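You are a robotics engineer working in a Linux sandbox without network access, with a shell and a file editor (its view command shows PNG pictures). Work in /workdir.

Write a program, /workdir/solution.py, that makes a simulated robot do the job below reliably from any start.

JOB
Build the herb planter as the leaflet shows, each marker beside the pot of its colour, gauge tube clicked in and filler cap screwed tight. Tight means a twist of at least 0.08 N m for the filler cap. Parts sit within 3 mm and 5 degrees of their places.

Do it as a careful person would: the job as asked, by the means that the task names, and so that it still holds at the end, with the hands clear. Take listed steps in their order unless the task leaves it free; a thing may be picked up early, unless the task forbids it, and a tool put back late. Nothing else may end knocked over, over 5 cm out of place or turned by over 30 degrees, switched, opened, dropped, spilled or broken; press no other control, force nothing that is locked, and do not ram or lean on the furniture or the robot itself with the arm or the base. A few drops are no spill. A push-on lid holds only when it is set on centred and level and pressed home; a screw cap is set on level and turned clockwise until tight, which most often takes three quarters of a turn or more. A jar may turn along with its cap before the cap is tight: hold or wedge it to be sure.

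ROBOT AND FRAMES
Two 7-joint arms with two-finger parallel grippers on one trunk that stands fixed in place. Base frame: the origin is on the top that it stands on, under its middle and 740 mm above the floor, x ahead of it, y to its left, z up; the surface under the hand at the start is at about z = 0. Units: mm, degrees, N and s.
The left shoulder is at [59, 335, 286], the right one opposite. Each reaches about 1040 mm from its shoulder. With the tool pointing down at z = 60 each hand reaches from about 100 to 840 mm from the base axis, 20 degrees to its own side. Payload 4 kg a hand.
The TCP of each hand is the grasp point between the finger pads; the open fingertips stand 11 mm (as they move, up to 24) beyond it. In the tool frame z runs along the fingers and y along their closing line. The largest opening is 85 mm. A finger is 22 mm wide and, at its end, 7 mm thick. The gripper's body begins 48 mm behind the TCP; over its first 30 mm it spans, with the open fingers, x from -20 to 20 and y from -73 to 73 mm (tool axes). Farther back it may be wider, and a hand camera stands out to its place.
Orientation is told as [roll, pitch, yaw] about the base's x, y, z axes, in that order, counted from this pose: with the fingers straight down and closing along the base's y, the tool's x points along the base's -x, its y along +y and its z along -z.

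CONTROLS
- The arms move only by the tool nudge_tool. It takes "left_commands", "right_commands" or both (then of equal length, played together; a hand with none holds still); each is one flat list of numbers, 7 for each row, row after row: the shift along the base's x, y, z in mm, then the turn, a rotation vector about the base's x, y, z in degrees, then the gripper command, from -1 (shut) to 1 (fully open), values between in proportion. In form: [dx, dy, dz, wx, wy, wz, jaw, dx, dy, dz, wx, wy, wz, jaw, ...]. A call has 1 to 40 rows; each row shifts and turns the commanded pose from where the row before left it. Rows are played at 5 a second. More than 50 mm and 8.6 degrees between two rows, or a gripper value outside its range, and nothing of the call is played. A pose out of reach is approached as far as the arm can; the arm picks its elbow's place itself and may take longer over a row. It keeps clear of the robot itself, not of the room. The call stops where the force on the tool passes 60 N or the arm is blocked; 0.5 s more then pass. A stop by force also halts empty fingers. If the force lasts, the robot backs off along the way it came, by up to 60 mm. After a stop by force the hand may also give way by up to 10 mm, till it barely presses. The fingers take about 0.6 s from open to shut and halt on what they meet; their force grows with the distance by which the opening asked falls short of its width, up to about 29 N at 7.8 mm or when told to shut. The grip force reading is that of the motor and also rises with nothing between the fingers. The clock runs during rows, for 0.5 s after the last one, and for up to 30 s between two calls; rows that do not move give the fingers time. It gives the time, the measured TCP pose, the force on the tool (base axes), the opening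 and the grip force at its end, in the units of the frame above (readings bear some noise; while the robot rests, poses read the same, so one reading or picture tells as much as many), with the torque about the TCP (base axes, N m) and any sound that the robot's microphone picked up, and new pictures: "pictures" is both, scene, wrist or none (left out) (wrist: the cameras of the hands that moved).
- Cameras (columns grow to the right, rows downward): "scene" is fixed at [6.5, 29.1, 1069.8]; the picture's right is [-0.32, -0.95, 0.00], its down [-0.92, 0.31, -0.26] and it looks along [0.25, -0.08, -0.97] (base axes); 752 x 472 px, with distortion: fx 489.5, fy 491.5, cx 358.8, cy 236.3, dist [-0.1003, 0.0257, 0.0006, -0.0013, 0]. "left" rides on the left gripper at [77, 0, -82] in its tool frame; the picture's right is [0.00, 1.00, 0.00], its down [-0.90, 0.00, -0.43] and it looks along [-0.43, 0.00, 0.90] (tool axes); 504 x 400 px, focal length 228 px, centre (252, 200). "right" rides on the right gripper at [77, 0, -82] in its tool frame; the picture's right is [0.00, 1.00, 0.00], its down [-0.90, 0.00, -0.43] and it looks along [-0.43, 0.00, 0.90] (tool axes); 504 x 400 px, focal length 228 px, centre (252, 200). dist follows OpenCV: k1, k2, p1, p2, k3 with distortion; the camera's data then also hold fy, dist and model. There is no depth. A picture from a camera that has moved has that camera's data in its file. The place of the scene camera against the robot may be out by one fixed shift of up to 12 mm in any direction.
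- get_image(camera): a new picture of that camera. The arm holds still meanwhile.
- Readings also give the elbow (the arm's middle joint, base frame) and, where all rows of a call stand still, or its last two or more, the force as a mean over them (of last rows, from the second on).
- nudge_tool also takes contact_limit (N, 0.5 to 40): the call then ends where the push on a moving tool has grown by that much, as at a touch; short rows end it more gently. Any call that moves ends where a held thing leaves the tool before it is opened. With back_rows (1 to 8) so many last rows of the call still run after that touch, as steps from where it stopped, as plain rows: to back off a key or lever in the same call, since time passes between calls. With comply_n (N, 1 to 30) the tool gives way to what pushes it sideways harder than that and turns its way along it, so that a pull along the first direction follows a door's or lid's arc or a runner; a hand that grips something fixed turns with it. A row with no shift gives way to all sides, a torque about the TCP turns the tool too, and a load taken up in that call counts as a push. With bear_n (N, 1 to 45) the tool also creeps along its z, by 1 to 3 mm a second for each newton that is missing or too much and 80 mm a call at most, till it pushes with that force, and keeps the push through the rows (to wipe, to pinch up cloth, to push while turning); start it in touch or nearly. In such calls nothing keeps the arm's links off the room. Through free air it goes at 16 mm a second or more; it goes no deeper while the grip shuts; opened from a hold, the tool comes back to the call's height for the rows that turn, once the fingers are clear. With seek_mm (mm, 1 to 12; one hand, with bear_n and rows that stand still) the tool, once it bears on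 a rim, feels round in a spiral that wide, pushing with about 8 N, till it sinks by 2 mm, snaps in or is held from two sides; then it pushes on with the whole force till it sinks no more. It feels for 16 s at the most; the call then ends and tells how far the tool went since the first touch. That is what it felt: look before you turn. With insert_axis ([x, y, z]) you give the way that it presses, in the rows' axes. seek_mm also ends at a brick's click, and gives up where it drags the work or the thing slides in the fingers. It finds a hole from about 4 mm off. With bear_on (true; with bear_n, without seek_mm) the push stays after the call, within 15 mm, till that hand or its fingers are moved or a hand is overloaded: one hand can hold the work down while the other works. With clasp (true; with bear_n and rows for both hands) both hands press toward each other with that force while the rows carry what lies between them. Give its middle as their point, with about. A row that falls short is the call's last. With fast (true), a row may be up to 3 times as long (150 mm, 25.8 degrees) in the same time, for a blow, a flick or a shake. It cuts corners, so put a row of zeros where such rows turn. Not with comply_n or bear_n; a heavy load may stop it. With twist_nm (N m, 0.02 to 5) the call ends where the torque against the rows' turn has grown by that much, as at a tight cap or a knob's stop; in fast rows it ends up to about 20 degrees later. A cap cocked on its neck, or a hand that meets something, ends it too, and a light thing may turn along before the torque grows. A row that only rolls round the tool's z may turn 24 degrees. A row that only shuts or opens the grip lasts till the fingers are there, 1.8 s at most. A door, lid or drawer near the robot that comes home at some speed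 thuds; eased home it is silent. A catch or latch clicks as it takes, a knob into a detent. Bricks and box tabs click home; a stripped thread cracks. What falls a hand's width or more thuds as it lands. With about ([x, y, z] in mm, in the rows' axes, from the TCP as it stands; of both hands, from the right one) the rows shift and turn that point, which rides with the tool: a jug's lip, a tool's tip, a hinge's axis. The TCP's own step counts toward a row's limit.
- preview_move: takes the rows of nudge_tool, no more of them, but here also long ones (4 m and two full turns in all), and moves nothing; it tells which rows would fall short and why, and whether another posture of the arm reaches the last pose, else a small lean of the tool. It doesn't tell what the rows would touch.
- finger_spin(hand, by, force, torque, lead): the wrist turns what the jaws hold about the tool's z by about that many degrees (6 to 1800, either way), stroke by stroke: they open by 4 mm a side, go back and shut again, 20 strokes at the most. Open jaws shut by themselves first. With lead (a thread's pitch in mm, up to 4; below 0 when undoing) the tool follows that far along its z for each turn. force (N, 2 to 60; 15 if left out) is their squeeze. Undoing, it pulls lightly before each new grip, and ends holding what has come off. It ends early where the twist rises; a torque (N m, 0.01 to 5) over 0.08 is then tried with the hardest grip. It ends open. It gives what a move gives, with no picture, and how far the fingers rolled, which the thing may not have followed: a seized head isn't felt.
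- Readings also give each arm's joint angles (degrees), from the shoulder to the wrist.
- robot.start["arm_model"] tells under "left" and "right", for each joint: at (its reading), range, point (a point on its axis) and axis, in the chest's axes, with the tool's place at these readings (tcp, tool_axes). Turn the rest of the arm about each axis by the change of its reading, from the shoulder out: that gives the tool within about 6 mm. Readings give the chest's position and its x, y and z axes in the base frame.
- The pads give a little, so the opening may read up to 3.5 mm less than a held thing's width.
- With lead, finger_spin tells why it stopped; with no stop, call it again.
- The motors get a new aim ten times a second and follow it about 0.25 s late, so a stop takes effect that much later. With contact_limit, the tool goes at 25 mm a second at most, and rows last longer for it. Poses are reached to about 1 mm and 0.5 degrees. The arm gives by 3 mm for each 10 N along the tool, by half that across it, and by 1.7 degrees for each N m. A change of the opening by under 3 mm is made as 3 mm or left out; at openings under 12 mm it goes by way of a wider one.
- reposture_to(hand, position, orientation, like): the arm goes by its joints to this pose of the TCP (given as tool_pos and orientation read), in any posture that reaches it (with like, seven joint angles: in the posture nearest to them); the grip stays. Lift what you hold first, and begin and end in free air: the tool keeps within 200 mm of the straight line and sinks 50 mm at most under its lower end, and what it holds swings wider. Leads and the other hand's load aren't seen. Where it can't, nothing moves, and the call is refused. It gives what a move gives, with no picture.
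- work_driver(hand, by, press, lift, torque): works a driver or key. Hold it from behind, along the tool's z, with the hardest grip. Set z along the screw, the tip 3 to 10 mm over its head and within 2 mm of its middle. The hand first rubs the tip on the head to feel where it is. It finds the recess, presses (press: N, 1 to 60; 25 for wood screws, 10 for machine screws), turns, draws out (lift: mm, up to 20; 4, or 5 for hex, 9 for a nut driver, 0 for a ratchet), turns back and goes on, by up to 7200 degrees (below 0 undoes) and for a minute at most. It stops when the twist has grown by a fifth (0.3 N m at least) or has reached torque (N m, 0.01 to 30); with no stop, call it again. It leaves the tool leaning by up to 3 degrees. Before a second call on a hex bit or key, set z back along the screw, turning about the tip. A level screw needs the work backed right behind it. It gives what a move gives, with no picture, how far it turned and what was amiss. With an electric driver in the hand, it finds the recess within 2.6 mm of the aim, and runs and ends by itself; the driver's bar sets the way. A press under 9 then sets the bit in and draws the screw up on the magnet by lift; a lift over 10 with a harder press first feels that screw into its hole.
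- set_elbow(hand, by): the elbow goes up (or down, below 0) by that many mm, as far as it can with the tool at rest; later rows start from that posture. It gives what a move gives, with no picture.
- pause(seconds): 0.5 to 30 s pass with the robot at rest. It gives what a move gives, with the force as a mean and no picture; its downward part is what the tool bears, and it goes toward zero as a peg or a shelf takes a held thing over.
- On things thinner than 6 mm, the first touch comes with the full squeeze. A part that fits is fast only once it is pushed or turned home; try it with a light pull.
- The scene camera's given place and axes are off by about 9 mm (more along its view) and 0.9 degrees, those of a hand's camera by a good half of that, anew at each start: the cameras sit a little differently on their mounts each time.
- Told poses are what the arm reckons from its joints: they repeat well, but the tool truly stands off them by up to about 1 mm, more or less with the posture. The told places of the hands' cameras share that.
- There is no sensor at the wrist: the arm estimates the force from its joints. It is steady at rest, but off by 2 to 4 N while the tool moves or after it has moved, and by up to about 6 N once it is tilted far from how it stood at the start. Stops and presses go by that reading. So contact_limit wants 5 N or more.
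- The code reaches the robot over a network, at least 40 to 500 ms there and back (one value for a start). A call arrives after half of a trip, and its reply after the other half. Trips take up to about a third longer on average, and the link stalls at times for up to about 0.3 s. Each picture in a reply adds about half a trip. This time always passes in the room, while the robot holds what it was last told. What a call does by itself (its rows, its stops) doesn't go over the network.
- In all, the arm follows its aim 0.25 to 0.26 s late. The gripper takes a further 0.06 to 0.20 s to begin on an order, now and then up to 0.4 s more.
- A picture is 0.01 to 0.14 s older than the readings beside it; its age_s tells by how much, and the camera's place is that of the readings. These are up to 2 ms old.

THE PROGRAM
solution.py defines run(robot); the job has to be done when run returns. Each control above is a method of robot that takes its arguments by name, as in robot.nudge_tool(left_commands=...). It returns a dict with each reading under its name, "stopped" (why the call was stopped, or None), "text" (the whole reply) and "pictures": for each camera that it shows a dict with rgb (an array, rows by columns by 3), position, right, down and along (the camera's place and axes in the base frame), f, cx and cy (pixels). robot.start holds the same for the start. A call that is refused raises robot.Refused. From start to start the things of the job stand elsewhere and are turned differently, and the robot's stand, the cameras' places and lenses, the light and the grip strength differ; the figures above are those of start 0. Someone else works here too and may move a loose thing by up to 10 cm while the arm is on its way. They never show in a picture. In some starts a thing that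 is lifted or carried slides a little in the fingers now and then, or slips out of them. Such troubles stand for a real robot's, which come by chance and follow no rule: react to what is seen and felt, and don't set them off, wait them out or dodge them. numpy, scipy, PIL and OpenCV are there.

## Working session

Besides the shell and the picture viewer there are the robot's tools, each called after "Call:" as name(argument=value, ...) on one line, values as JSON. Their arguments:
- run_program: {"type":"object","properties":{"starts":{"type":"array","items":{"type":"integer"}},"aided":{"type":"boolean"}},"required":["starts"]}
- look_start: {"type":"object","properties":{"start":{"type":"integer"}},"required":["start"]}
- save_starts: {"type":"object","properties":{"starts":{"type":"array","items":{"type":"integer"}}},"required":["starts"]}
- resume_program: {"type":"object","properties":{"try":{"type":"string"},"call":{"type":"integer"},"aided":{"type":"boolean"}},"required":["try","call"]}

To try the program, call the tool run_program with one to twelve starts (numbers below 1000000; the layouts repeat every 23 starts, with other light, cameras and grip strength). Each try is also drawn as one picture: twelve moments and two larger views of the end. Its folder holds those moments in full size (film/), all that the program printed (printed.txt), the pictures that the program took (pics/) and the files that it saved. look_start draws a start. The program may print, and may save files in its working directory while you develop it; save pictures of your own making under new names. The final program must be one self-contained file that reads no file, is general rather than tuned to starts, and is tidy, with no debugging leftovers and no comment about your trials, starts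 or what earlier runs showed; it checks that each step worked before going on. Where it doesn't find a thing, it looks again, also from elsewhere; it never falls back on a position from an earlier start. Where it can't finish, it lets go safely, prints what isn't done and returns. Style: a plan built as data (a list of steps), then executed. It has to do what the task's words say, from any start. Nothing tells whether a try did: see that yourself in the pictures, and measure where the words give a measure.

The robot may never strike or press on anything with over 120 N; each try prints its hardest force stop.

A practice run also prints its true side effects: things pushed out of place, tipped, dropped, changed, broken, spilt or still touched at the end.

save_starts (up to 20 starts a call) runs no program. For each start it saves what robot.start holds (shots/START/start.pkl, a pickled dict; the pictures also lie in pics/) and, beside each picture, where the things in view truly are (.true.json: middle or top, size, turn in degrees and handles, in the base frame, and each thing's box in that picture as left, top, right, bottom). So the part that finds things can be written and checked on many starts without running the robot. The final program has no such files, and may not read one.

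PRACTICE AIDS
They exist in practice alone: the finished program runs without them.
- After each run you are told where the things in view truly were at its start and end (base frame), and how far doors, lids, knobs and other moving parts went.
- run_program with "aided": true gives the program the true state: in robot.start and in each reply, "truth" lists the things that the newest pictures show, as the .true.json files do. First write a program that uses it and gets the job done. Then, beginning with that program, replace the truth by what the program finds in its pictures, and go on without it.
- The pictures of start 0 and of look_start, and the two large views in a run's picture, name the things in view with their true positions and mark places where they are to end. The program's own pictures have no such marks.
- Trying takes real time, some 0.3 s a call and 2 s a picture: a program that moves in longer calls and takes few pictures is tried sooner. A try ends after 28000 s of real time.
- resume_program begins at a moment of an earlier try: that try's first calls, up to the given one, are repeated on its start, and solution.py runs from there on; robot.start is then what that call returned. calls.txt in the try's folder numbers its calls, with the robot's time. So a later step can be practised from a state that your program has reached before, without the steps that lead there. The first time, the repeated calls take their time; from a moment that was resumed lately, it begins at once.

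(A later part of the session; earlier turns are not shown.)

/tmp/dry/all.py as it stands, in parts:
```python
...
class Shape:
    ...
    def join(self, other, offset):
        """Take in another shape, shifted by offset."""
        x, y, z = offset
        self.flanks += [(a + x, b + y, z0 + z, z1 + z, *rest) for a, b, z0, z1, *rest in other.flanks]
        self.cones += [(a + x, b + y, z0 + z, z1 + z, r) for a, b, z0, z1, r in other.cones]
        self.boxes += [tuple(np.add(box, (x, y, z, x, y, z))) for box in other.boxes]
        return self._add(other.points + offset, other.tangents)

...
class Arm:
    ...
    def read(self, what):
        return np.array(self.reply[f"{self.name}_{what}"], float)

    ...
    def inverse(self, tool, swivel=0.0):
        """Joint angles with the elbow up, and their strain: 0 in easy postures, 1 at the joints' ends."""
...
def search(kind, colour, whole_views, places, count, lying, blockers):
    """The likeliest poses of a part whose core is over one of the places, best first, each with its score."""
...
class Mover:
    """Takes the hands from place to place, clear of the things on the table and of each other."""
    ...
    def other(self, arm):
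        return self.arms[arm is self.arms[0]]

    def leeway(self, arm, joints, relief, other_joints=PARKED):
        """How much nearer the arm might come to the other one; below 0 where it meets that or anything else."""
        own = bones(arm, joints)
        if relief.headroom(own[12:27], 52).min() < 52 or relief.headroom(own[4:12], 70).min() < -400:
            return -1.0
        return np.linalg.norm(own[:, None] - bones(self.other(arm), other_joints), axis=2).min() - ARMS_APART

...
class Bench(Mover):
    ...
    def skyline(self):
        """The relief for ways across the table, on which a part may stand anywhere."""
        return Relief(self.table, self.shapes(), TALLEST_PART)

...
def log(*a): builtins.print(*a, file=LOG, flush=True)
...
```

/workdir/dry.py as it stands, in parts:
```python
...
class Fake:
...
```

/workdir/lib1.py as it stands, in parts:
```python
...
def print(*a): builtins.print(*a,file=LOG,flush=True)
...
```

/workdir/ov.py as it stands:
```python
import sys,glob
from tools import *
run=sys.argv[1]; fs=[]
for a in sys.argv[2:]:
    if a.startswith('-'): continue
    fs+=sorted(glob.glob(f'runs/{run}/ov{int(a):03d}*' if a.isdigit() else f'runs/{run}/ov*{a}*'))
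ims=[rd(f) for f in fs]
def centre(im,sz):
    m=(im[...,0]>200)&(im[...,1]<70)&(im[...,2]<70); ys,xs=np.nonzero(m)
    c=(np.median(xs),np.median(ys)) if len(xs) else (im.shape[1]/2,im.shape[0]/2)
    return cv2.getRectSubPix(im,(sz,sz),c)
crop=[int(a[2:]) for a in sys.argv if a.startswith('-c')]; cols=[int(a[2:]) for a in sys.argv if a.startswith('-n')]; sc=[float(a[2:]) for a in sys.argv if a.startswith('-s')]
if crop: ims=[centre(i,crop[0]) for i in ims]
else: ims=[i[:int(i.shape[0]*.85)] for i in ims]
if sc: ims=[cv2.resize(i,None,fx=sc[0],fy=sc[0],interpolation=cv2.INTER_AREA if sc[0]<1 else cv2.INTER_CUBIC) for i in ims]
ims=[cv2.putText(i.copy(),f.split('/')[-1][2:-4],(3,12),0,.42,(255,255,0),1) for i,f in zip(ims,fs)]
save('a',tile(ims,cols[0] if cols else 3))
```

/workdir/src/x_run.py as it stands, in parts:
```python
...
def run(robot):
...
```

```bash
cd /workdir && grep -n "^STEP" runs/017_start2/log.txt | head -4; cat > /tmp/t8.py <<'E'
exec(open('/workdir/dry.py').read().split("if __name__")[0])
_sw=Mover.swing
def sw(self,arm,target,depth=0):
    q=arm.inverse(target)[0]; rel=self.skyline()
    print(arm.name,arm.joints,'->',q,target.p,'leeway',[round(self.leeway(arm,arm.joints+t*(q-arm.joints),rel,self.other(arm).joints)) for t in (0,.25,.5,.75,1)]); _sw(self,arm,target,depth)
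Mover.swing=sw
RESUME,LAST=(sys.argv[1],int(sys.argv[2])),int(sys.argv[2]); run(Fake())
E
timeout 100 python3 /tmp/t8.py 017_start2 0;timeout 100 python3 /tmp/t8.py 017_start2 1; grep -h "refused" runs/017_start*/log.txt | sort | uniq -c; grep -c . runs/017_start2/calls.txt; sed -n 52,70p runs/017_start2/calls.txt
```

```text
23:STEP 0 wick call 43 t 136 cpu 58 real 265
61:STEP 1 wick call 92 t 246 cpu 61 real 416
81:STEP 2 wick call 109 t 278 cpu 62 real 458
101:STEP 3 wick call 126 t 310 cpu 63 real 499
left [  0. -15.   0.  70.  -0.  80.   0.] -> [-59.   44.6   0.   75.4 -13.   63.5 -69.8] [ 397.6 -111.1  125.5] leeway [490, 407, 298, 190, 192]
left [-64.8  44.7   0.   68.6 -11.9  71.2 -65.9] -> [-76.5  52.5   0.   51.9  12.2  77.6  79. ] [ 145.5 -296.8  160.5] leeway [151, 130, 93, 46, 6]
left [-71.9  55.8   0.   51.4  12.1  75.7  74. ] -> [  0. -15.   0.  70.  -0.  80.   0.] [427.5 330.  653.6] leeway [62, 86, 227, 356, 490]
left [  0. -15.   0.  70.  -0.  80.   0.] -> [-24.9  18.2   0.  127.   -1.5  46.7  -4. ] [286.3 231.3 124.3] leeway [490, 470, 453, 438, 453]
left [-25.8  20.6   0.  114.1  -1.   57.3  -3.5] -> [-76.5  52.5   0.   51.9  12.2  77.6  79. ] [ 145.5 -296.8  160.5] leeway [414, 309, 208, 139, 6]
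left [-71.9  55.8   0.   51.4  12.1  75.7  74. ] -> [  0. -15.   0.  70.  -0.  80.   0.] [427.5 330.  653.6] leeway [62, 86, 227, 356, 490]
right [  0. -15.   0.  70.  -0.  80.   0.] -> [ -3.4  25.9   0.  120.2  29.7  49.7  40.8] [ 353.3 -464.5  122.6] leeway [490, 531, 531, 542, 546]
right [  2.6  23.9   0.  113.8  24.6  58.9  41.5] -> [ 40.   11.5   0.  129.2  -2.2  64.3  -3.3] [ 170.2 -223.5  174.2] leeway [523, 487, 453, 425, 410]
right [ 39.5  20.9   0.  128.8  -2.1  55.3  -2.6] -> [  0. -15.   0.  70.  -0.  80.   0.] [ 427.5 -330.   653.6] leeway [412, 387, 412, 446, 490]
      4   TROUBLE the left arm refused a move: it found no way there; nothing moved
      1 GIVEN UP the left arm refused a move: it found no way there; nothing moved
202
52 189.6 s nudge_tool
53 194.0 s reposture_to
54 196.6 s reposture_to
55 197.6 s nudge_tool
56 199.4 s reposture_to
57 200.7 s reposture_to
58 201.7 s nudge_tool
59 205.8 s reposture_to
60 207.7 s nudge_tool
61 209.9 s nudge_tool
62 211.1 s nudge_tool
63 213.2 s nudge_tool
64 215.9 s nudge_tool
65 218.3 s nudge_tool
66 219.4 s nudge_tool
67 221.9 s nudge_tool
68 223.5 s nudge_tool
69 224.9 s nudge_tool
70 226.5 s nudge_tool
```

```bash
cd /workdir && grep -ln finger_spin runs/*/solution.py | head; grep -l "finger_spin" runs/*/calls.txt | head; for s in 1 2 4; do echo == $s; sed -n '/^STEP 6/,$p' runs/017_start$s/log.txt | grep -E "stroke|open T|regrip|TROUBLE|lowered|check|STEP" | cut -c1-220 | head -16; done
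```

```text
runs/009_start0/solution.py
runs/009_start0/calls.txt
== 1
STEP 6 filler cap call 166 t 440 cpu 80 real 650
    lowered [0. 0. 0.] left 4.2 off [-1.1 -0.1 -4.1  0.  -0.1 -0.1] F [ 0.5 -1.7 -1.8]
    stroke 150 of 150 total 150 [ 311.8 -297.1   95.4] [ 10.7  16.9  21.5 141.7 -40.3  27.8 -58.3] T -0.09 [-3.6 -8.3  6.9]
    open T -0.11
    regrip 220 [ 10.6  18.3 -14.  140.1  37.9  27.   56.5] 40.8 [ 312.8 -294.6   93.1] T -0.17
    stroke 28 of 220 total 178 [ 313.4 -294.8   92.7] [ 12.4  20.5 -10.3 135.1  27.2  32.7  40.5] T -0.18 [ 0.2 -1.1 -1.3]
    stroke 186 of 190 total 364 [ 313.5 -296.2   90.6] [  7.4  18.1  17.7 141.1 -40.   27.4 -53. ] T -0.03 [-2.2 -2.9  7.1]
    open T -0.02
  TROUBLE the hand has no room to turn the filler cap
  TROUBLE the deck was not found
  TROUBLE something is in the way of the filler cap
  TROUBLE something is in the way of the filler cap
== 2
STEP 6 filler cap call 187 t 431 cpu 68 real 664
  TROUBLE the filler cap is no longer under the hand
  TROUBLE the filler cap is not where it was
    lowered [0. 0. 0.] left 5.6 off [-0.5  0.  -5.6  0.4 -0.1 -0.1] F [-0.5  0.6  2.1]
    stroke 186 of 190 total 186 [ 258.1 -136.9   93.6] [-40.6  49.4  46.8  90.  -40.7  58.6 -79.9] T 0.08 [-0.5  4.   9.6]
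    open T 0.09
    regrip 230 [-75.8  40.4 -14.3  92.   12.1  49.  107.6] 40.8 [ 257.1 -136.6   89.2] T 0.14
    stroke 221 of 240 total 407 [ 257.  -136.9   87.3] [-42.1  48.8  43.6  90.4 -38.4  56.7 -72.7] T -0.05 [-1.5  0.9  0.1]
    open T 0.00
  TROUBLE the hand has no room to turn the filler cap
  TROUBLE the deck was not found
== 4
STEP 6 filler cap call 136 t 397 cpu 79 real 598
    lowered [0. 0. 0.] left 4.5 off [ 0.4  0.3 -4.5  0.1 -0.1  0.1] F [-0.6  0.1  1.6]
    stroke 65 of 180 total 65 [ 237.3 -272.    94.8] [-67.9  54.7  12.9  60.3 -11.5  65.8  67.6] T 0.30 [-0.6  0.5  0. ]
    stroke 108 of 110 total 173 [ 237.4 -273.3   93.6] [-59.3  59.   35.1  59.  -31.3  70.2 -29.6] T 0.25 [-1.3  2.9  8.5]
    open T 0.22
    regrip 170 [-75.2  54.4  -3.6  60.6   2.9  65.  121.2] 40.8 [ 237.4 -272.5   87.9] T 0.08
    stroke 37 of 180 total 210 [ 237.8 -273.    87.5] [-71.4  54.8   4.8  60.3  -4.3  64.9  88.4] T 0.00 [-1.2  0.8 -0.9]
    open T 0.05
  TROUBLE the hand has no room to turn the filler cap
  TROUBLE the deck was not found
  TROUBLE the left arm was stopped: stopped in row 6 (left hand): the force on the tool passed its limit at 60 N (the readings are from after the stop); the commanded pose is now the measured one
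  TROUBLE the left arm was stopped: stopped in row 13 (left hand): the force on the tool passed its limit at 69 N (the readings are from after the stop); the commanded pose is now the measured one
```

```bash
cd /workdir && grep -n -B12 -A12 "finger_spin" runs/009_start0/solution.py | tail -45 | cut -c1-220; cat runs/009_start0/log.txt 2>/dev/null | grep -i -A6 -B3 "spin\|rolled" | cut -c1-330 | head -40; grep -n finger_spin runs/009_start0/calls.txt
```

```text
334-    for a in arms.values(): a.move(Pose(a.aim.R, (*a.aim.p[:2], max(a.aim.p[2], 330))))
335-    for a in arms.values(): a.swing(a.forward(PARKED)[2])
336-    for w, s, off in (((453, -386), (-70, 40), 0), ((364, -363), (10, 40), 1.5), ((563, -534), (10, -40), 3)):
337-        pick(R, (*w, 50), 180, 35, label='wick')
338-        put(R, K(vec(*s, 53)) + (off, 0, 0), 180, 22, 'wick')
339-    pick(R, (433.5, -607.3, 92), 180, 30, label='float')
340-    put(R, K(vec(78, 45, 91)), 180, 20, 'float')
341-    pick(R, (196.9, -535.9, 40), 188.15, 40, label='deck')
342-    put(R, K(vec(0, 0, 92)), -89.73 + 180, 30, 'deck', above=40, limit=10)
343-    pick(R, (445, -120, 25), 180, 60, label='cap')
344-    put(R, K(vec(78, -40, 90)), 180, None, 'cap', seek=0, above=25)
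345-    for i in range(2):
346:        R.reply = robot.finger_spin(hand='right', by=720, force=15, torque=0.15, lead=3); R.aim = R.told(); log('spin', short(R))
347-    R.opening = 55
348-    R.move(R.aim.raised(60), picture=True); mark(R, 'cap_after'); tr(R, K(vec(78, -40, 0)))
349-    R.move(R.aim.raised(60))
hover cap t 244.8 pos [ 265.  -266.4  115.1] ori [   0.1   -0.1 -179.8] F [ 0.8 -0.3 -0.9] T [ 0.24 -0.08  0.03] w 40.4 gf 28.5 | taken
  down [ 265.2 -266.4   90. ] t 247.9 pos [ 265.5 -266.5   94.5] ori [   0.1   -0.1 -179.8] F [ 1.1  0.2 -1.6] T [-0.05  0.04  0.19] w 40.4 gf 28.4 | right joints allow a turn about the tool's z of: [170.0, -300.0] stopped in row 9 (right hand): the force on the tool changed by as much as was asked; the commanded pose now lies o
  rest t 249.3 pos [ 265.5 -266.5   94.5] ori [   0.1   -0.1 -179.8] F [ 1.   0.2 -2.3] T [-0.05  0.03  0.19] w 40.4 gf 28.8 | right joints allow a turn about the tool's z of: [170.0, -300.0]
spin t 316.2 pos [ 265.8 -266.4   93.4] ori [ 0.1 -0.2 29.9] F [ 1.3 -0.6 -0.8] T [0.25 0.12 0.12] w 60.4 gf 0.0 | fingers rolled: 152.0 strokes: 7
spin t 318.2 pos [ 265.8 -266.4   93.5] ori [ 0.1 -0.2 29.9] F [ 1.3 -0.7 -0.3] T [0.26 0.14 0.11] w 40.4 gf 28.5 | fingers rolled: 0.0 strokes: 0 stopped: the wrist has no room to roll
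      truth planter tank [306.0, -180.0, 30.0] [-8.2  1.2 30. ] -90.0 0 [230.0, 176.0, 60.0]
100:100 316.2 s finger_spin
101:101 318.2 s finger_spin
```

```bash
cd /workdir && for s in 0 4 5 7; do echo == $s; sed -n '/^STEP 0/,/^STEP 6/p' runs/017_start$s/log.txt | cut -c1-170 | grep -B2 -A2 -E "TROUBLE|SLID" | head -32; done
```

```text
== 0
    refit tank 1 support 0.74 moved [-0.1 -0.1 -0.4  0.   0.   0. ] z -0.3
    held 0.32 / 0.51 width 12.0 [-0.   3.5  1.4  5.6  0.   0. ]
    SLID
    refit tank 2 support 0.74 moved [ 0.2 -0.   0.   0.   0.   0.1] z -0.2
      [56 nudge_tool t=208] stopped in row 3 (right hand): TOUCH
== 4
    judge 0.22
   gather wick 0.26 [454.2 -60.9  -0.2] 0 0 | 0.24 [452.1  29.8   0.1] 0 0
  TROUBLE the wick was not found
   gather wick 0.30 [455.3 -61.1  -0.1] -0 0 | 0.30 [317.5   9.3   0.2] 0 0
   direct cost 0.51
--
    judge 0.24
   gather wick 0.27 [454.  -59.   -0.2] -0 0 | 0.24 [452.3  23.4   5.9] -179 90
  TROUBLE the wick was not found
   gather wick 0.35 [455.2 -61.   -0.2] 0 0 | 0.25 [332.4  88.6   0.6] -0 0
   direct cost 0.51
--
    judge 0.26
   gather wick 0.28 [452.   80.9   6.1] 0 90 | 0.28 [454.1 -58.9  -0.2] -0 0
  TROUBLE the wick is not where it was
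  TROUBLE the wick was not found
GIVEN UP the wick was not found
STEP 1 wick call 62 t 228 cpu 72 real 391
--
    judge 0.27
   gather wick 0.56 [454.6 -59.2  -0.2] 0 0 | 0.24 [ 438.2 -107.1   -0.1] -0 0
  TROUBLE the wick is not where it was
   direct cost 0.05
   left at [454.6 -59.2  -0.2] lean 0 opening 32.0 [-44.6  48.6   0.   82.   -0.   49.4 -60.4]
--
    judge 0.25
   gather wick 0.27 [454.3 -60.8  -0.2] 0 0
  TROUBLE the wick was not found
   gather wick 0.46 [ 438.6 -106.8   -0.1] 0 0 | 0.28 [455.1 -60.9  -0.1] 0 0
   direct cost 0.52
--
    judge 0.23
== 5
== 7
    goal cost 0.16 rise 18 [-64.9  42.1   0.   97.8 -16.5  33.1  61. ]
      [52 nudge_tool t=188] stopped in row 5 (left hand): the held thing left the tool; the commanded pose is now the measured one
  TROUBLE the left arm was stopped: stopped in row 5 (left hand): the held thing left the tool; the commanded pose is now the measured one
  DROPPED at [ 258.8 -371.2  156. ]
   gather wick 0.27 [ 258.3 -370.1   -0.2] 0 0 | 0.21 [ 377.4 -472.6    6.6] -173 90
--
    judge 0.16
   gather wick 0.29 [ 553. -389.    6.] -179 90 | 0.16 [ 580.7 -480.4   -0.1] -0 0
  TROUBLE the wick is not where it was
  TROUBLE the wick was not found
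   gather wick 0.44 [ 554.9 -249.9    1.3] 0 0 | 0.40 [ 549.  -237.2    0.3] 0 0
   direct cost 5.81
--
    judge 0.09
   gather wick 0.26 [ 551.4 -298.8    6.3] -178 90 | 0.21 [ 552.5 -314.9    5.9] -173 90
  TROUBLE the wick was not found
   gather wick 0.45 [544.4 -53.3   0. ] -0 0 | 0.21 [ 576.8 -469.8    0.6] 0 0
   direct cost 3.52
--
    judge 0.02
   gather wick 0.13 [540.1 -70.4   6. ] -153 90 | 0.11 [520.2 -51.1   5.9] 157 90
  TROUBLE the wick was not found
GIVEN UP the wick was not found
STEP 4 float call 125 t 383 cpu 74 real 579
--
    refit deck 2 support 0.44 moved [ 0.  0. -0.  0.  0. -0.] z -0.1
    share 0.04
  TROUBLE the deck is no longer under the hand
   direct cost 1.35
   right at [ 199.3 -536.3   -0.1] lean 20 opening 32.0 [-65.5  35.3   0.  125.  -11.7  38.9 -11.5]
--
    judge 0.02
```

```bash
cd /workdir && sed -n '/^STEP 5/,$p' runs/017_start5/log.txt | cut -c1-170 | grep -v TOUCH | head -44;  sed -n '/^STEP 6/,$p' runs/017_start2/log.txt | cut -c1-170 | head -20
```

```text
STEP 5 deck call 122 t 307 cpu 64 real 493
   direct cost 2.68
   right at [ 261.  -545.9   -0.4] lean 10 opening 32.0 [-36.6  29.1   0.  138.5  46.5  13.1  63.2]
    refit deck 1 support 0.80 moved [-0.8  0.2  0.6  0.  -0.   0. ] z 0.2
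    judge 0.81
    refit deck 2 support 0.78 moved [-0.1  0.1  0.1 -0.   0.  -0. ] z 0.3
    share 0.76
      truth planter deck [-0.3  0.4 15.7] 0 0
    shut on 11.9 left -0.2 [-0.8 -0.2  0.   0.2 -0.   0.2]
    in hand support 0.66 shift in tool [ 1. -0. -0.] [-0.2  0.   0. ]
    goal cost 0.27 rise 14 [ 41.5  20.5   0.  132.5   8.8  35.9  24.3]
    held 0.63 / 0.65 width 11.9 [ 0.1 -0.1 -0.  -0.   0.  -0. ]
    lowered [0. 0. 0.] left -0.3 off [ 0.7  0.4  0.2 -0.1  0.1 -0. ] F [-1.7  2.   0.6]
    open T 0.19
    check support 0.75 judge 0.76 [ 1.3 -0.4 -0.2  0.2  0.1 -0. ] felt [-0.7  0.4 -0.3  0.1  0.1  0. ]
      truth planter tank [-1.2  1.5 30. ] 0 0
      truth planter deck [ 0.1  0.9 69. ] 0 0
STEP 6 filler cap call 136 t 337 cpu 64 real 538
   direct cost 1.74
   left at [424.1 -96.8  -0.1] lean 0 opening 60.6 [-49.5  51.4   0.   81.    0.   47.6  34.5]
    refit filler cap 1 support 0.75 moved [ 0.1 -0.8 -1.6  0.   0.   0. ] z -1.7
    judge 0.71
    refit filler cap 2 support 0.70 moved [-0.1 -0.1  0.3  0.   0.  -0. ] z -1.3
    share 0.62
    shut on 40.5 left -0.4 [ 0.7  1.3  0.8 -0.1  0.  -0.2]
    in hand support 0.30 shift in tool [-0.8 -1.9 -0.8] [ 0.1 -0.   0.2]
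    goal cost 1.94 rise 17 [-76.5  50.7   0.   68.1  -0.1  61.1 120. ]
    held 0.39 / 0.41 width 40.5 [ 0.1 -0.1  0.4 -0.2 -0.6  0. ]
    refit deck 1 support 0.69 moved [ 1.3  1.2 -0.4  0.   0.  -0.2] z 52.7
    held 0.38 / 0.42 width 40.5 [ 0.3 -0.2  0.8 -0.2 -0.9  0. ]
    refit deck 2 support 0.72 moved [-0.1 -0.1  0.1 -0.  -0.  -0.1] z 52.8
    lowered [0. 0. 0.] left 9.5 off [ 0.1  0.2 -9.5 -0.1  0.2  0.1] F [-3.4 -0.9  0.7]
    lowered [1.2 0.  0. ] left 9.6 off [ 0.6 -0.1 -9.6  0.2 -0.4  0. ] F [-4.6 -0.3  1.1]
    lowered [-1.2  0.   0. ] left 9.8 off [-0.4  0.3 -9.8 -0.2  0.2  0. ] F [-3.5 -2.   1.1]
    lowered [0.6 1.  0. ] left 9.6 off [ 0.1 -0.1 -9.6 -0.2  0.2  0.1] F [-2.1  0.5  0.6]
    lowered [-0.6 -1.   0. ] left 9.4 off [-0.4  0.2 -9.4  0.3 -0.  -0.5] F [-0.8 -2.7  2.4]
    lowered [-0.6  1.   0. ] left 9.4 off [ 0.1  0.4 -9.4  0.2 -0.1  0.1] F [-3.9 -0.1 -0.3]
    lowered [ 0.6 -1.   0. ] left 7.3 off [ 0.7 -1.2 -7.3 -0.3 -0.1  0. ] F [-2.2  2.8 -2.1]
      [163 nudge_tool t=384] stopped in row 4 (left hand): the torque grew by the amount asked; the commanded pose is now the measured one
    stroke 14 of 140 total 14 [ 200.3 -255.2   94.9] [-76.   50.4   1.   68.1  -1.1  61.3 106.9] T 0.09 [-0.7  0.6  0. ]
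    stroke 126 of 130 total 139 [ 200.5 -255.4   93.8] [-62.5  54.5  30.   66.9 -26.4  65.   -3.3] T 0.17 [-2.9  3.8  7.4]
    open T 0.14
  TROUBLE the left arm fell short
    goal cost 1.81 rise 17 [-76.4  50.9   0.   67.8  -0.1  61.2 119.8]
STEP 6 filler cap call 187 t 431 cpu 68 real 664
   direct cost 1.74
   left at [ 463.3 -172.7    0.9] lean 0 opening 60.6 [-51.3  61.2   0.   57.5   0.   61.2 -68.7]
    refit filler cap 1 support 0.74 moved [ 0.6  1.  -1.8 -0.   0.   0. ] z -0.9
    judge 0.70
    refit filler cap 2 support 0.35 moved [ 0.  -0.  -1.3 -0.  -0.   0. ] z -2.2
    share 0.04
  TROUBLE the filler cap is no longer under the hand
   direct cost 1.26
   left at [ 463.9 -171.7   -2.2] lean 0 opening 60.6 [-51.2  61.4   0.   57.7   0.   60.9 -68.8]
    refit filler cap 1 support 0.01 moved [-0.7  0.1  0.  -0.  -0.  -0. ] z -2.1
    judge 0.00
   gather filler cap 0.72 [ 404.9 -111.2   -1.4] 0 0
  TROUBLE the filler cap is not where it was
   direct cost 1.29
   left at [ 404.9 -111.2   -1.4] lean 0 opening 60.6 [-52.   51.4   0.   81.3   0.   47.3 -53. ]
    refit filler cap 1 support 0.77 moved [ 0.5 -0.1 -1.   0.   0.  -0. ] z -2.4
    judge 0.73
    refit filler cap 2 support 0.69 moved [ 0.2  0.4  1.7  0.  -0.  -0. ] z -0.7
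    share 0.63
```

```bash
cd /workdir && sed -n '/^STEP 0/,/^STEP 1/p' runs/017_start0/log.txt | cut -c1-150 | grep -v TOUCH; ls runs/017_start0 | grep -E "ov0(1[89]|2[0-4])" | tr '\n' ' '; python3 ov.py 017_start0 20 22 23 24 -c260 -n4 -s1.4
```

```text
STEP 0 wick call 43 t 152 cpu 61 real 285
   direct cost 0.81
   right at [ 453.1 -386.7    1.6] lean 12 opening 32.0 [-17.6  36.3   0.  112.4 -19.4  36.6 123.8]
    refit wick 1 support 0.64 moved [ 0.2  0.2  0.1  0.  -0.  -0. ] z 1.7
    judge 0.61
    refit wick 2 support 0.68 moved [-0.2  0.3 -0.3 -0.  -0.   0. ] z 1.4
    share 0.62
      truth wick [-0.1  0.2 21.6] -138 0
    shut on 12.0 left 0.5 [-0.4 -0.7 -1.  -0.  -0.1 -0.1]
    in hand support 0.43 shift in tool [0.4 0.5 1. ] [0.  0.1 0.1]
    goal cost 0.13 rise 18 [ 26.2  32.7   0.  120.3 -21.2  32.7 127.4]
    held 0.38 / 0.38 width 12.0 [-0.   0.6  2.2  2.6  0.   0. ]
    refit tank 1 support 0.74 moved [-0.1 -0.1 -0.4  0.   0.   0. ] z -0.3
    held 0.32 / 0.51 width 12.0 [-0.   3.5  1.4  5.6  0.   0. ]
    SLID
    refit tank 2 support 0.74 moved [ 0.2 -0.   0.   0.   0.   0.1] z -0.2
    lowered [0. 0. 0.] left 14.2 off [  1.4   0.5 -14.2   0.2   0.1   0. ] F [0.6 0.3 0.3]
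    lowered [1.2 0.  0. ] left 14.3 off [  2.   -0.2 -14.2  -0.4  -0.1  -0.1] F [ 0.3 -0.7 -1. ]
    lowered [-1.2  0.   0. ] left 14.4 off [  0.8  -0.3 -14.4   0.2   0.1   0. ] F [ 0.5 -0.5 -0.5]
    lowered [0.6 1.  0. ] left 14.3 off [  1.8  -0.3 -14.2   0.   -0.3   0. ] F [ 0.7 -1.7 -0.1]
    lowered [-0.6 -1.   0. ] left 14.1 off [  1.9   1.  -14.   -0.3   0.3   0. ] F [-0.3 -1.1 -1.4]
    lowered [-0.6  1.   0. ] left 14.1 off [  1.5  -0.1 -14.    0.2   0.1   0. ] F [ 0.  -0.9  0.1]
    lowered [ 0.6 -1.   0. ] left 14.6 off [  1.6  -0.2 -14.5   0.   -0.3   0. ] F [-0.5 -0.6 -1.5]
    lowered [2.3 0.  0. ] left 14.5 off [  1.5  -0.2 -14.4   0.   -0.3   0. ] F [-0.1 -0.5  0.8]
    lowered [1.2 2.  0. ] left 14.1 off [  1.2  -0.4 -14.1  -0.2   0.3   0. ] F [ 0.2 -2.1 -1.8]
    lowered [-1.1  2.   0. ] left 11.9 off [  2.6   0.1 -11.7   0.3   0.1   0. ] F [ 0.1 -0.1 -2.5]
    lowered [-2.3  0.   0. ] left 2.9 off [ 0.1  0.9 -2.9 -0.4  0.  -0.2] F [ 1.2  0.3 -0.6]
    open T -0.07
    check support 0.55 judge 0.53 [-0.3  0.1 -0.1  0.   1.  -0. ] felt [ 1.3  2.1  2.9  0.  -0.5  0.1]
      truth wick [-69.2  41.4  27.2] -4 0
STEP 1 wick call 78 t 244 cpu 62 real 403
ov018_refit_wick.jpg ov019_refit_wick.jpg ov020_shut_wick.jpg ov021_refit_tank.jpg ov022_slid_wick.jpg ov023_refit_tank.jpg ov024_after_wick.jpg 
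```

View /workdir/v/a.png

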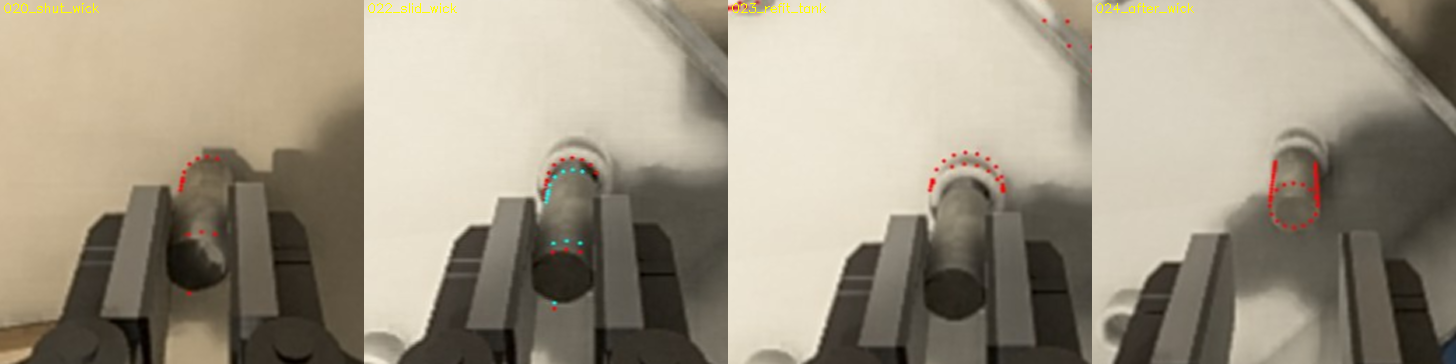

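```bash
cd /workdir && cat > summ.py <<'E'
"""python3 summ.py RUN...: one line per step"""
import sys,re,glob
for run in sys.argv[1:]:
  for d in sorted(glob.glob('/workdir/runs/%s*'%run)):
    T=open(d+'/log.txt').read(); print('==',d.split('/')[-1],T.strip().split('\n')[-1][:70])
    for blk in T.split('\nSTEP ')[1:]:
        L=blk.split('\n'); g=lambda k:[l for l in L if l.strip().startswith(k)]
        f=lambda k,rx:'/'.join(re.search(rx,l).group(1) for l in g(k)[:7])
        print(' ',L[0].split(' call')[0][:16].ljust(16),''.join(l.strip()[0].upper()+re.search(r'lean (\d+)',l).group(1) for l in g('left at')+g('right at'))[:12].ljust(5),'look',f('judge',r'judge (\S+)'),f('share',r'share (\S+)'),'left',f('lowered',r'left (\S+)'),'x%d'%len(g('lowered')),
              'chk',' '.join(re.sub(r' +',' ',l.strip()[14:].split(' felt')[0]).replace('judge ','') for l in g('check')[-1:]),'T%d'%len(g('TROUBLE')) if g('TROUBLE') else '','SLID'*len(g('SLID')),'DROP'*len(g('DROPPED')))
E
python3 summ.py 017 | cut -c1-150 | head -60
```

```text
== 017_start0 STUCK there is no room to set the filler cap down
  0 wick           R12   look 0.61 0.62 left 14.2/14.3/14.4/14.3/14.1/14.1/14.6 x11 chk 0.55 0.53 [-0.3 0.1 -0.1 0. 1. -0. ]  SLID 
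  1 wick           R12   look 0.51 0.54 left 0.4 x1 chk 0.68 0.64 [-0.6 -0.2 -0.4 0.1 0.2 -0. ]   
  2 wick           R12   look 0.71 0.55 left -0.3 x1 chk 0.61 0.59 [-0.4 -0.2 -0.2 0.1 0.1 0. ]   
  3 wick           L12   look 0.60 0.67 left 0.4 x1 chk 0.66 0.62 [ 0.2 0. -0.7 0.1 0.3 -0. ]   
  4 float          R0    look 0.53 0.73 left 1.1 x1 chk 0.71 0.69 [-0.4 0.2 -0.4 -0. -0.1 -0. ]   
  5 deck           R10   look 0.84 0.75 left -0.4 x1 chk 0.77 0.79 [-0.1 0.1 -0.4 0.3 -0. 0. ]   
  6 filler cap     L0    look 0.71 0.58 left 4.8 x1 chk  T4 SLID 
== 017_start1 STUCK there is no room to set the filler cap down
  0 wick           R12   look 0.56 0.59 left 0.4 x1 chk 0.67 0.37 [-0. 0.1 -0.6 0.1 -0.2 0. ]   
  1 wick           R12R12 look 0.00/0.42 0.60 left -0.4 x1 chk 0.67 0.64 [-0.1 -0.3 -0.8 0.2 -0.2 -0. ] T2  
  2 wick           R25R25R25 look 0.00/0.30/0.12  left  x0 chk  T4  
  3 wick           R25R25 look 0.00/0.53 0.67 left -1.1 x1 chk 0.67 0.63 [ 0.2 0.2 -0.8 0.1 -0.5 -0. ] T2  
  4 float          R0    look 0.44 0.76 left 0.7 x1 chk 0.73 0.71 [-0.1 -0.5 -0.5 -0.1 -0.1 0. ]   
  5 deck           R20R20 look 0.82/0.84 0.75/0.78 left 0.4 x1 chk 0.79 0.80 [-0.7 0.3 -0.1 0.1 -0.1 0. ]   
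  6 filler cap     R12   look 0.72 0.62 left 4.2 x1 chk  T4 SLIDSLID 
== 017_start2 STUCK there is no room to set the filler cap down
  0 wick           L12L12 look 0.58/0.50 0.55/0.73 left  x0 chk  T4  
  1 wick           R25   look 0.60 0.64 left 0.7 x1 chk 0.57 0.54 [ 0. -0.4 -0.4 -0.1 0.2 -0. ]   
  2 wick           L12   look 0.60 0.58 left 1.1 x1 chk 0.55 0.51 [ 0.4 0.4 -0.1 -0. 0. 0. ]   
  3 wick           R12   look 0.57 0.64 left -0.1 x1 chk 0.68 0.64 [-0.2 -0.2 -0.6 0.4 0.2 -0. ]   
  4 float          R12   look 0.78 0.75 left 2.1 x1 chk 0.71 0.69 [-0.3 -1.1 0.5 -0.1 -0.1 0. ]   
  5 deck           R20R30 look 0.83/0.86 0.77/0.76 left 0.0 x1 chk 0.76 0.77 [ 0.2 -1.2 0.4 0.2 0. -0.2]   
  6 filler cap     L0L0L0 look 0.70/0.00/0.73 0.04/0.63 left 5.6 x1 chk  T4 SLID 
== 017_start4 STUCK the left arm was stopped: stopped in row 11 (left hand): the for
  0 wick           L0L0L0 look 0.22/0.24/0.26  left  x0 chk  T4  
  1 wick           R12   look 0.57 0.65 left -1.1 x1 chk 0.64 0.60 [-0.4 0.1 -1. -0.1 0.1 -0. ]   
  2 wick           L0L0L0L0 look 0.27/0.25/0.23/0.25  left  x0 chk  T4  
  3 wick           R12   look 0.61 0.69 left -0.4 x1 chk 0.63 0.59 [ 0. 0.2 -0.5 0.2 -0.1 0. ]   
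  4 float          R12   look 0.77 0.77 left 1.3 x1 chk 0.73 0.70 [-0.4 0.1 -0.1 0.2 0. 0. ]   
  5 deck           R10   look 0.84 0.76 left -0.5 x1 chk 0.77 0.78 [-0. -0.6 -0.3 0.3 -0.1 0.1]   
  6 filler cap     L0    look 0.68 0.58 left 4.5 x1 chk  T4  
== 017_start5 STUCK the left arm was stopped: stopped in row 3 (left hand): the held
  0 wick           R12   look 0.50 0.37 left -0.6 x1 chk 0.55 0.53 [-0.2 0. -0.7 -0.2 -0.1 -0. ]   
  1 wick           R12   look 0.58 0.58 left 2.3 x1 chk 0.63 0.61 [-0.6 -0.5 -0.6 -0.1 0.2 -0. ]   
  2 wick           R12   look 0.47 0.55 left 0.6 x1 chk 0.60 0.58 [-0. 0.4 -0.3 0.1 -0.3 -0. ]   
  3 wick           R25   look 0.60 0.62 left -0.8 x1 chk 0.58 0.56 [-1.2 -0.6 0.2 0.4 -0.1 -0. ]   
  4 float          R12   look 0.75 0.73 left 2.8 x1 chk 0.61 0.60 [-1.1 -0.9 0.5 -0.1 -0.2 -0. ]   
  5 deck           R10   look 0.81 0.76 left -0.3 x1 chk 0.75 0.76 [ 1.3 -0.4 -0.2 0.2 0.1 -0. ]   
  6 filler cap     L0    look 0.71 0.62 left 9.5/9.6/9.8/9.6/9.4/9.4/7.3 x7 chk  T4  
== 017_start7 STUCK there is no room to set the filler cap down
  0 wick           L12L12 look 0.51/0.58 0.42/0.39 left 0.6 x1 chk 0.36 0.27 [ 0.2 -0.8 -0.3 0. 0.4 -0. ] T1  DROP
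  1 wick           R12   look 0.43 0.53 left 0.6 x1 chk 0.57 0.55 [-0.1 -0.3 -0.5 -0.1 0. -0. ]   
  2 wick           R12   look 0.39 0.59 left 1.0 x1 chk 0.59 0.57 [-0.1 -0.1 -0.4 -0. 0.2 0. ]   
  3 wick           L25L25R12 look 0.16/0.09/0.02  left  x0 chk  T4  
  4 float          R12   look 0.75 0.75 left 1.6 x1 chk 0.71 0.69 [-0.3 -0.8 0.3 -0. -0.3 -0. ]   
  5 deck           R20R20R10 look 0.78/0.02/0.76 0.04/0.68 left 0.4 x1 chk 0.69 0.70 [ 0.4 -0.2 0.2 0.2 0.1 0.1] T2 SLID 
  6 filler cap     L0    look 0.72 0.58 left 3.5 x1 chk  T4 SLIDSLID 
```

```bash
cd /workdir && grep -B1 -A1 -E "judge 0\.[012]" runs/017_start4/log.txt | grep refit | head; sed -n '/^STEP 5/,/^STEP 6/p' runs/017_start7/log.txt | cut -c1-150 | tail -22; ls runs/017_start4 | grep -E "ov0(1[89]|2[0-4])" | tr '\n' ' '; ls runs/017_start7 | grep -E "slid"; python3 ov.py 017_start4 18 19 20 -c300 -n3 -s1; cp v/a.png v/b.png;  python3 ov.py 017_start7 slid_deck -s0.8
```

```text
    refit wick 1 support 0.23 moved [-1.2  0.9 -0.1 -0.  -0.  -0. ] z 0.8
    refit wick 1 support 0.26 moved [-0.8  0.4 -0.  -0.  -0.  -0. ] z -0.2
    refit wick 1 support 0.28 moved [-0.6  0.2 -0.1 -0.  -0.  -0. ] z -0.2
    refit wick 1 support 0.29 moved [-1.4  0.6 -0.1 -0.  -0.   0. ] z 0.8
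    refit wick 1 support 0.27 moved [-0.5  0.5 -0.1 -0.  -0.   0. ] z -0.3
    refit wick 1 support 0.26 moved [-0.5 -0.  -0.   0.  -0.  -0. ] z -0.2
    refit wick 1 support 0.28 moved [-0.9  0.3 -0.1 -0.  -0.   0. ] z -0.3
   gather deck 0.10 [ 195.4 -564.8    0.1] -87 0 | 0.07 [ 150.1 -570.6   -0.2] 35 0
  TROUBLE the deck was not found
   gather deck 0.78 [ 198.8 -633.5    0.3] 93 0 | 0.48 [ 201.9 -693.9   -0. ] -87 0
   direct cost 1.17
   right at [ 198.8 -633.5    0.3] lean 10 opening 32.0 [-68.5  35.7   0.  117.6  -5.4  36.3 -14.1]
    refit deck 1 support 0.75 moved [-0.1 -0.1 -0.4  0.   0.   0. ] z -0.1
    judge 0.76
    refit deck 2 support 0.72 moved [-0.   0.1  0.3  0.   0.  -0.1] z 0.2
    share 0.68
      truth planter deck [ 0.5 -1.2 15.8] 0 0
    shut on 12.0 left -0.3 [ 0.4 -0.2 -0.3  0.2  0.1 -0.2]
    in hand support 0.59 shift in tool [-0.6  0.2  0.4] [-0.2 -0.1  0.3]
    goal cost 0.22 rise 14 [ 39.5  21.2   0.  131.   12.3  35.3  36.9]
    held 0.21 / 0.55 width 12.0 [ 0.2 -0.3 -2.4 -0.   0.3 -0. ]
    SLID
      [161 nudge_tool t=482] stopped in row 7 (right hand): TOUCH
    lowered [0. 0. 0.] left 0.4 off [ 0.2 -0.4 -0.4 -0.   0.   0.1] F [-1.5  1.4 -1.5]
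    open T 0.04
    check support 0.69 judge 0.70 [ 0.4 -0.2  0.2  0.2  0.1  0.1] felt [-0.3 -0.3  0.4  0.1  0.  -0.1]
      truth planter tank [-1.3 -0.2 30.2] 0 0
      truth planter deck [-0.3 -0.1 69.2] 0 0
STEP 6 filler cap call 163 t 486 cpu 77 real 697
ov018_refit_wick.jpg ov019_refit_wick.jpg ov020_refit_wick.jpg ov021_refit_wick.jpg ov022_refit_wick.jpg ov023_shut_wick.jpg ov024_refit_tank.jpg ov054_slid_deck.jpg
ov059_slid_fillercap.jpg
ov062_slid_fillercap.jpg
```

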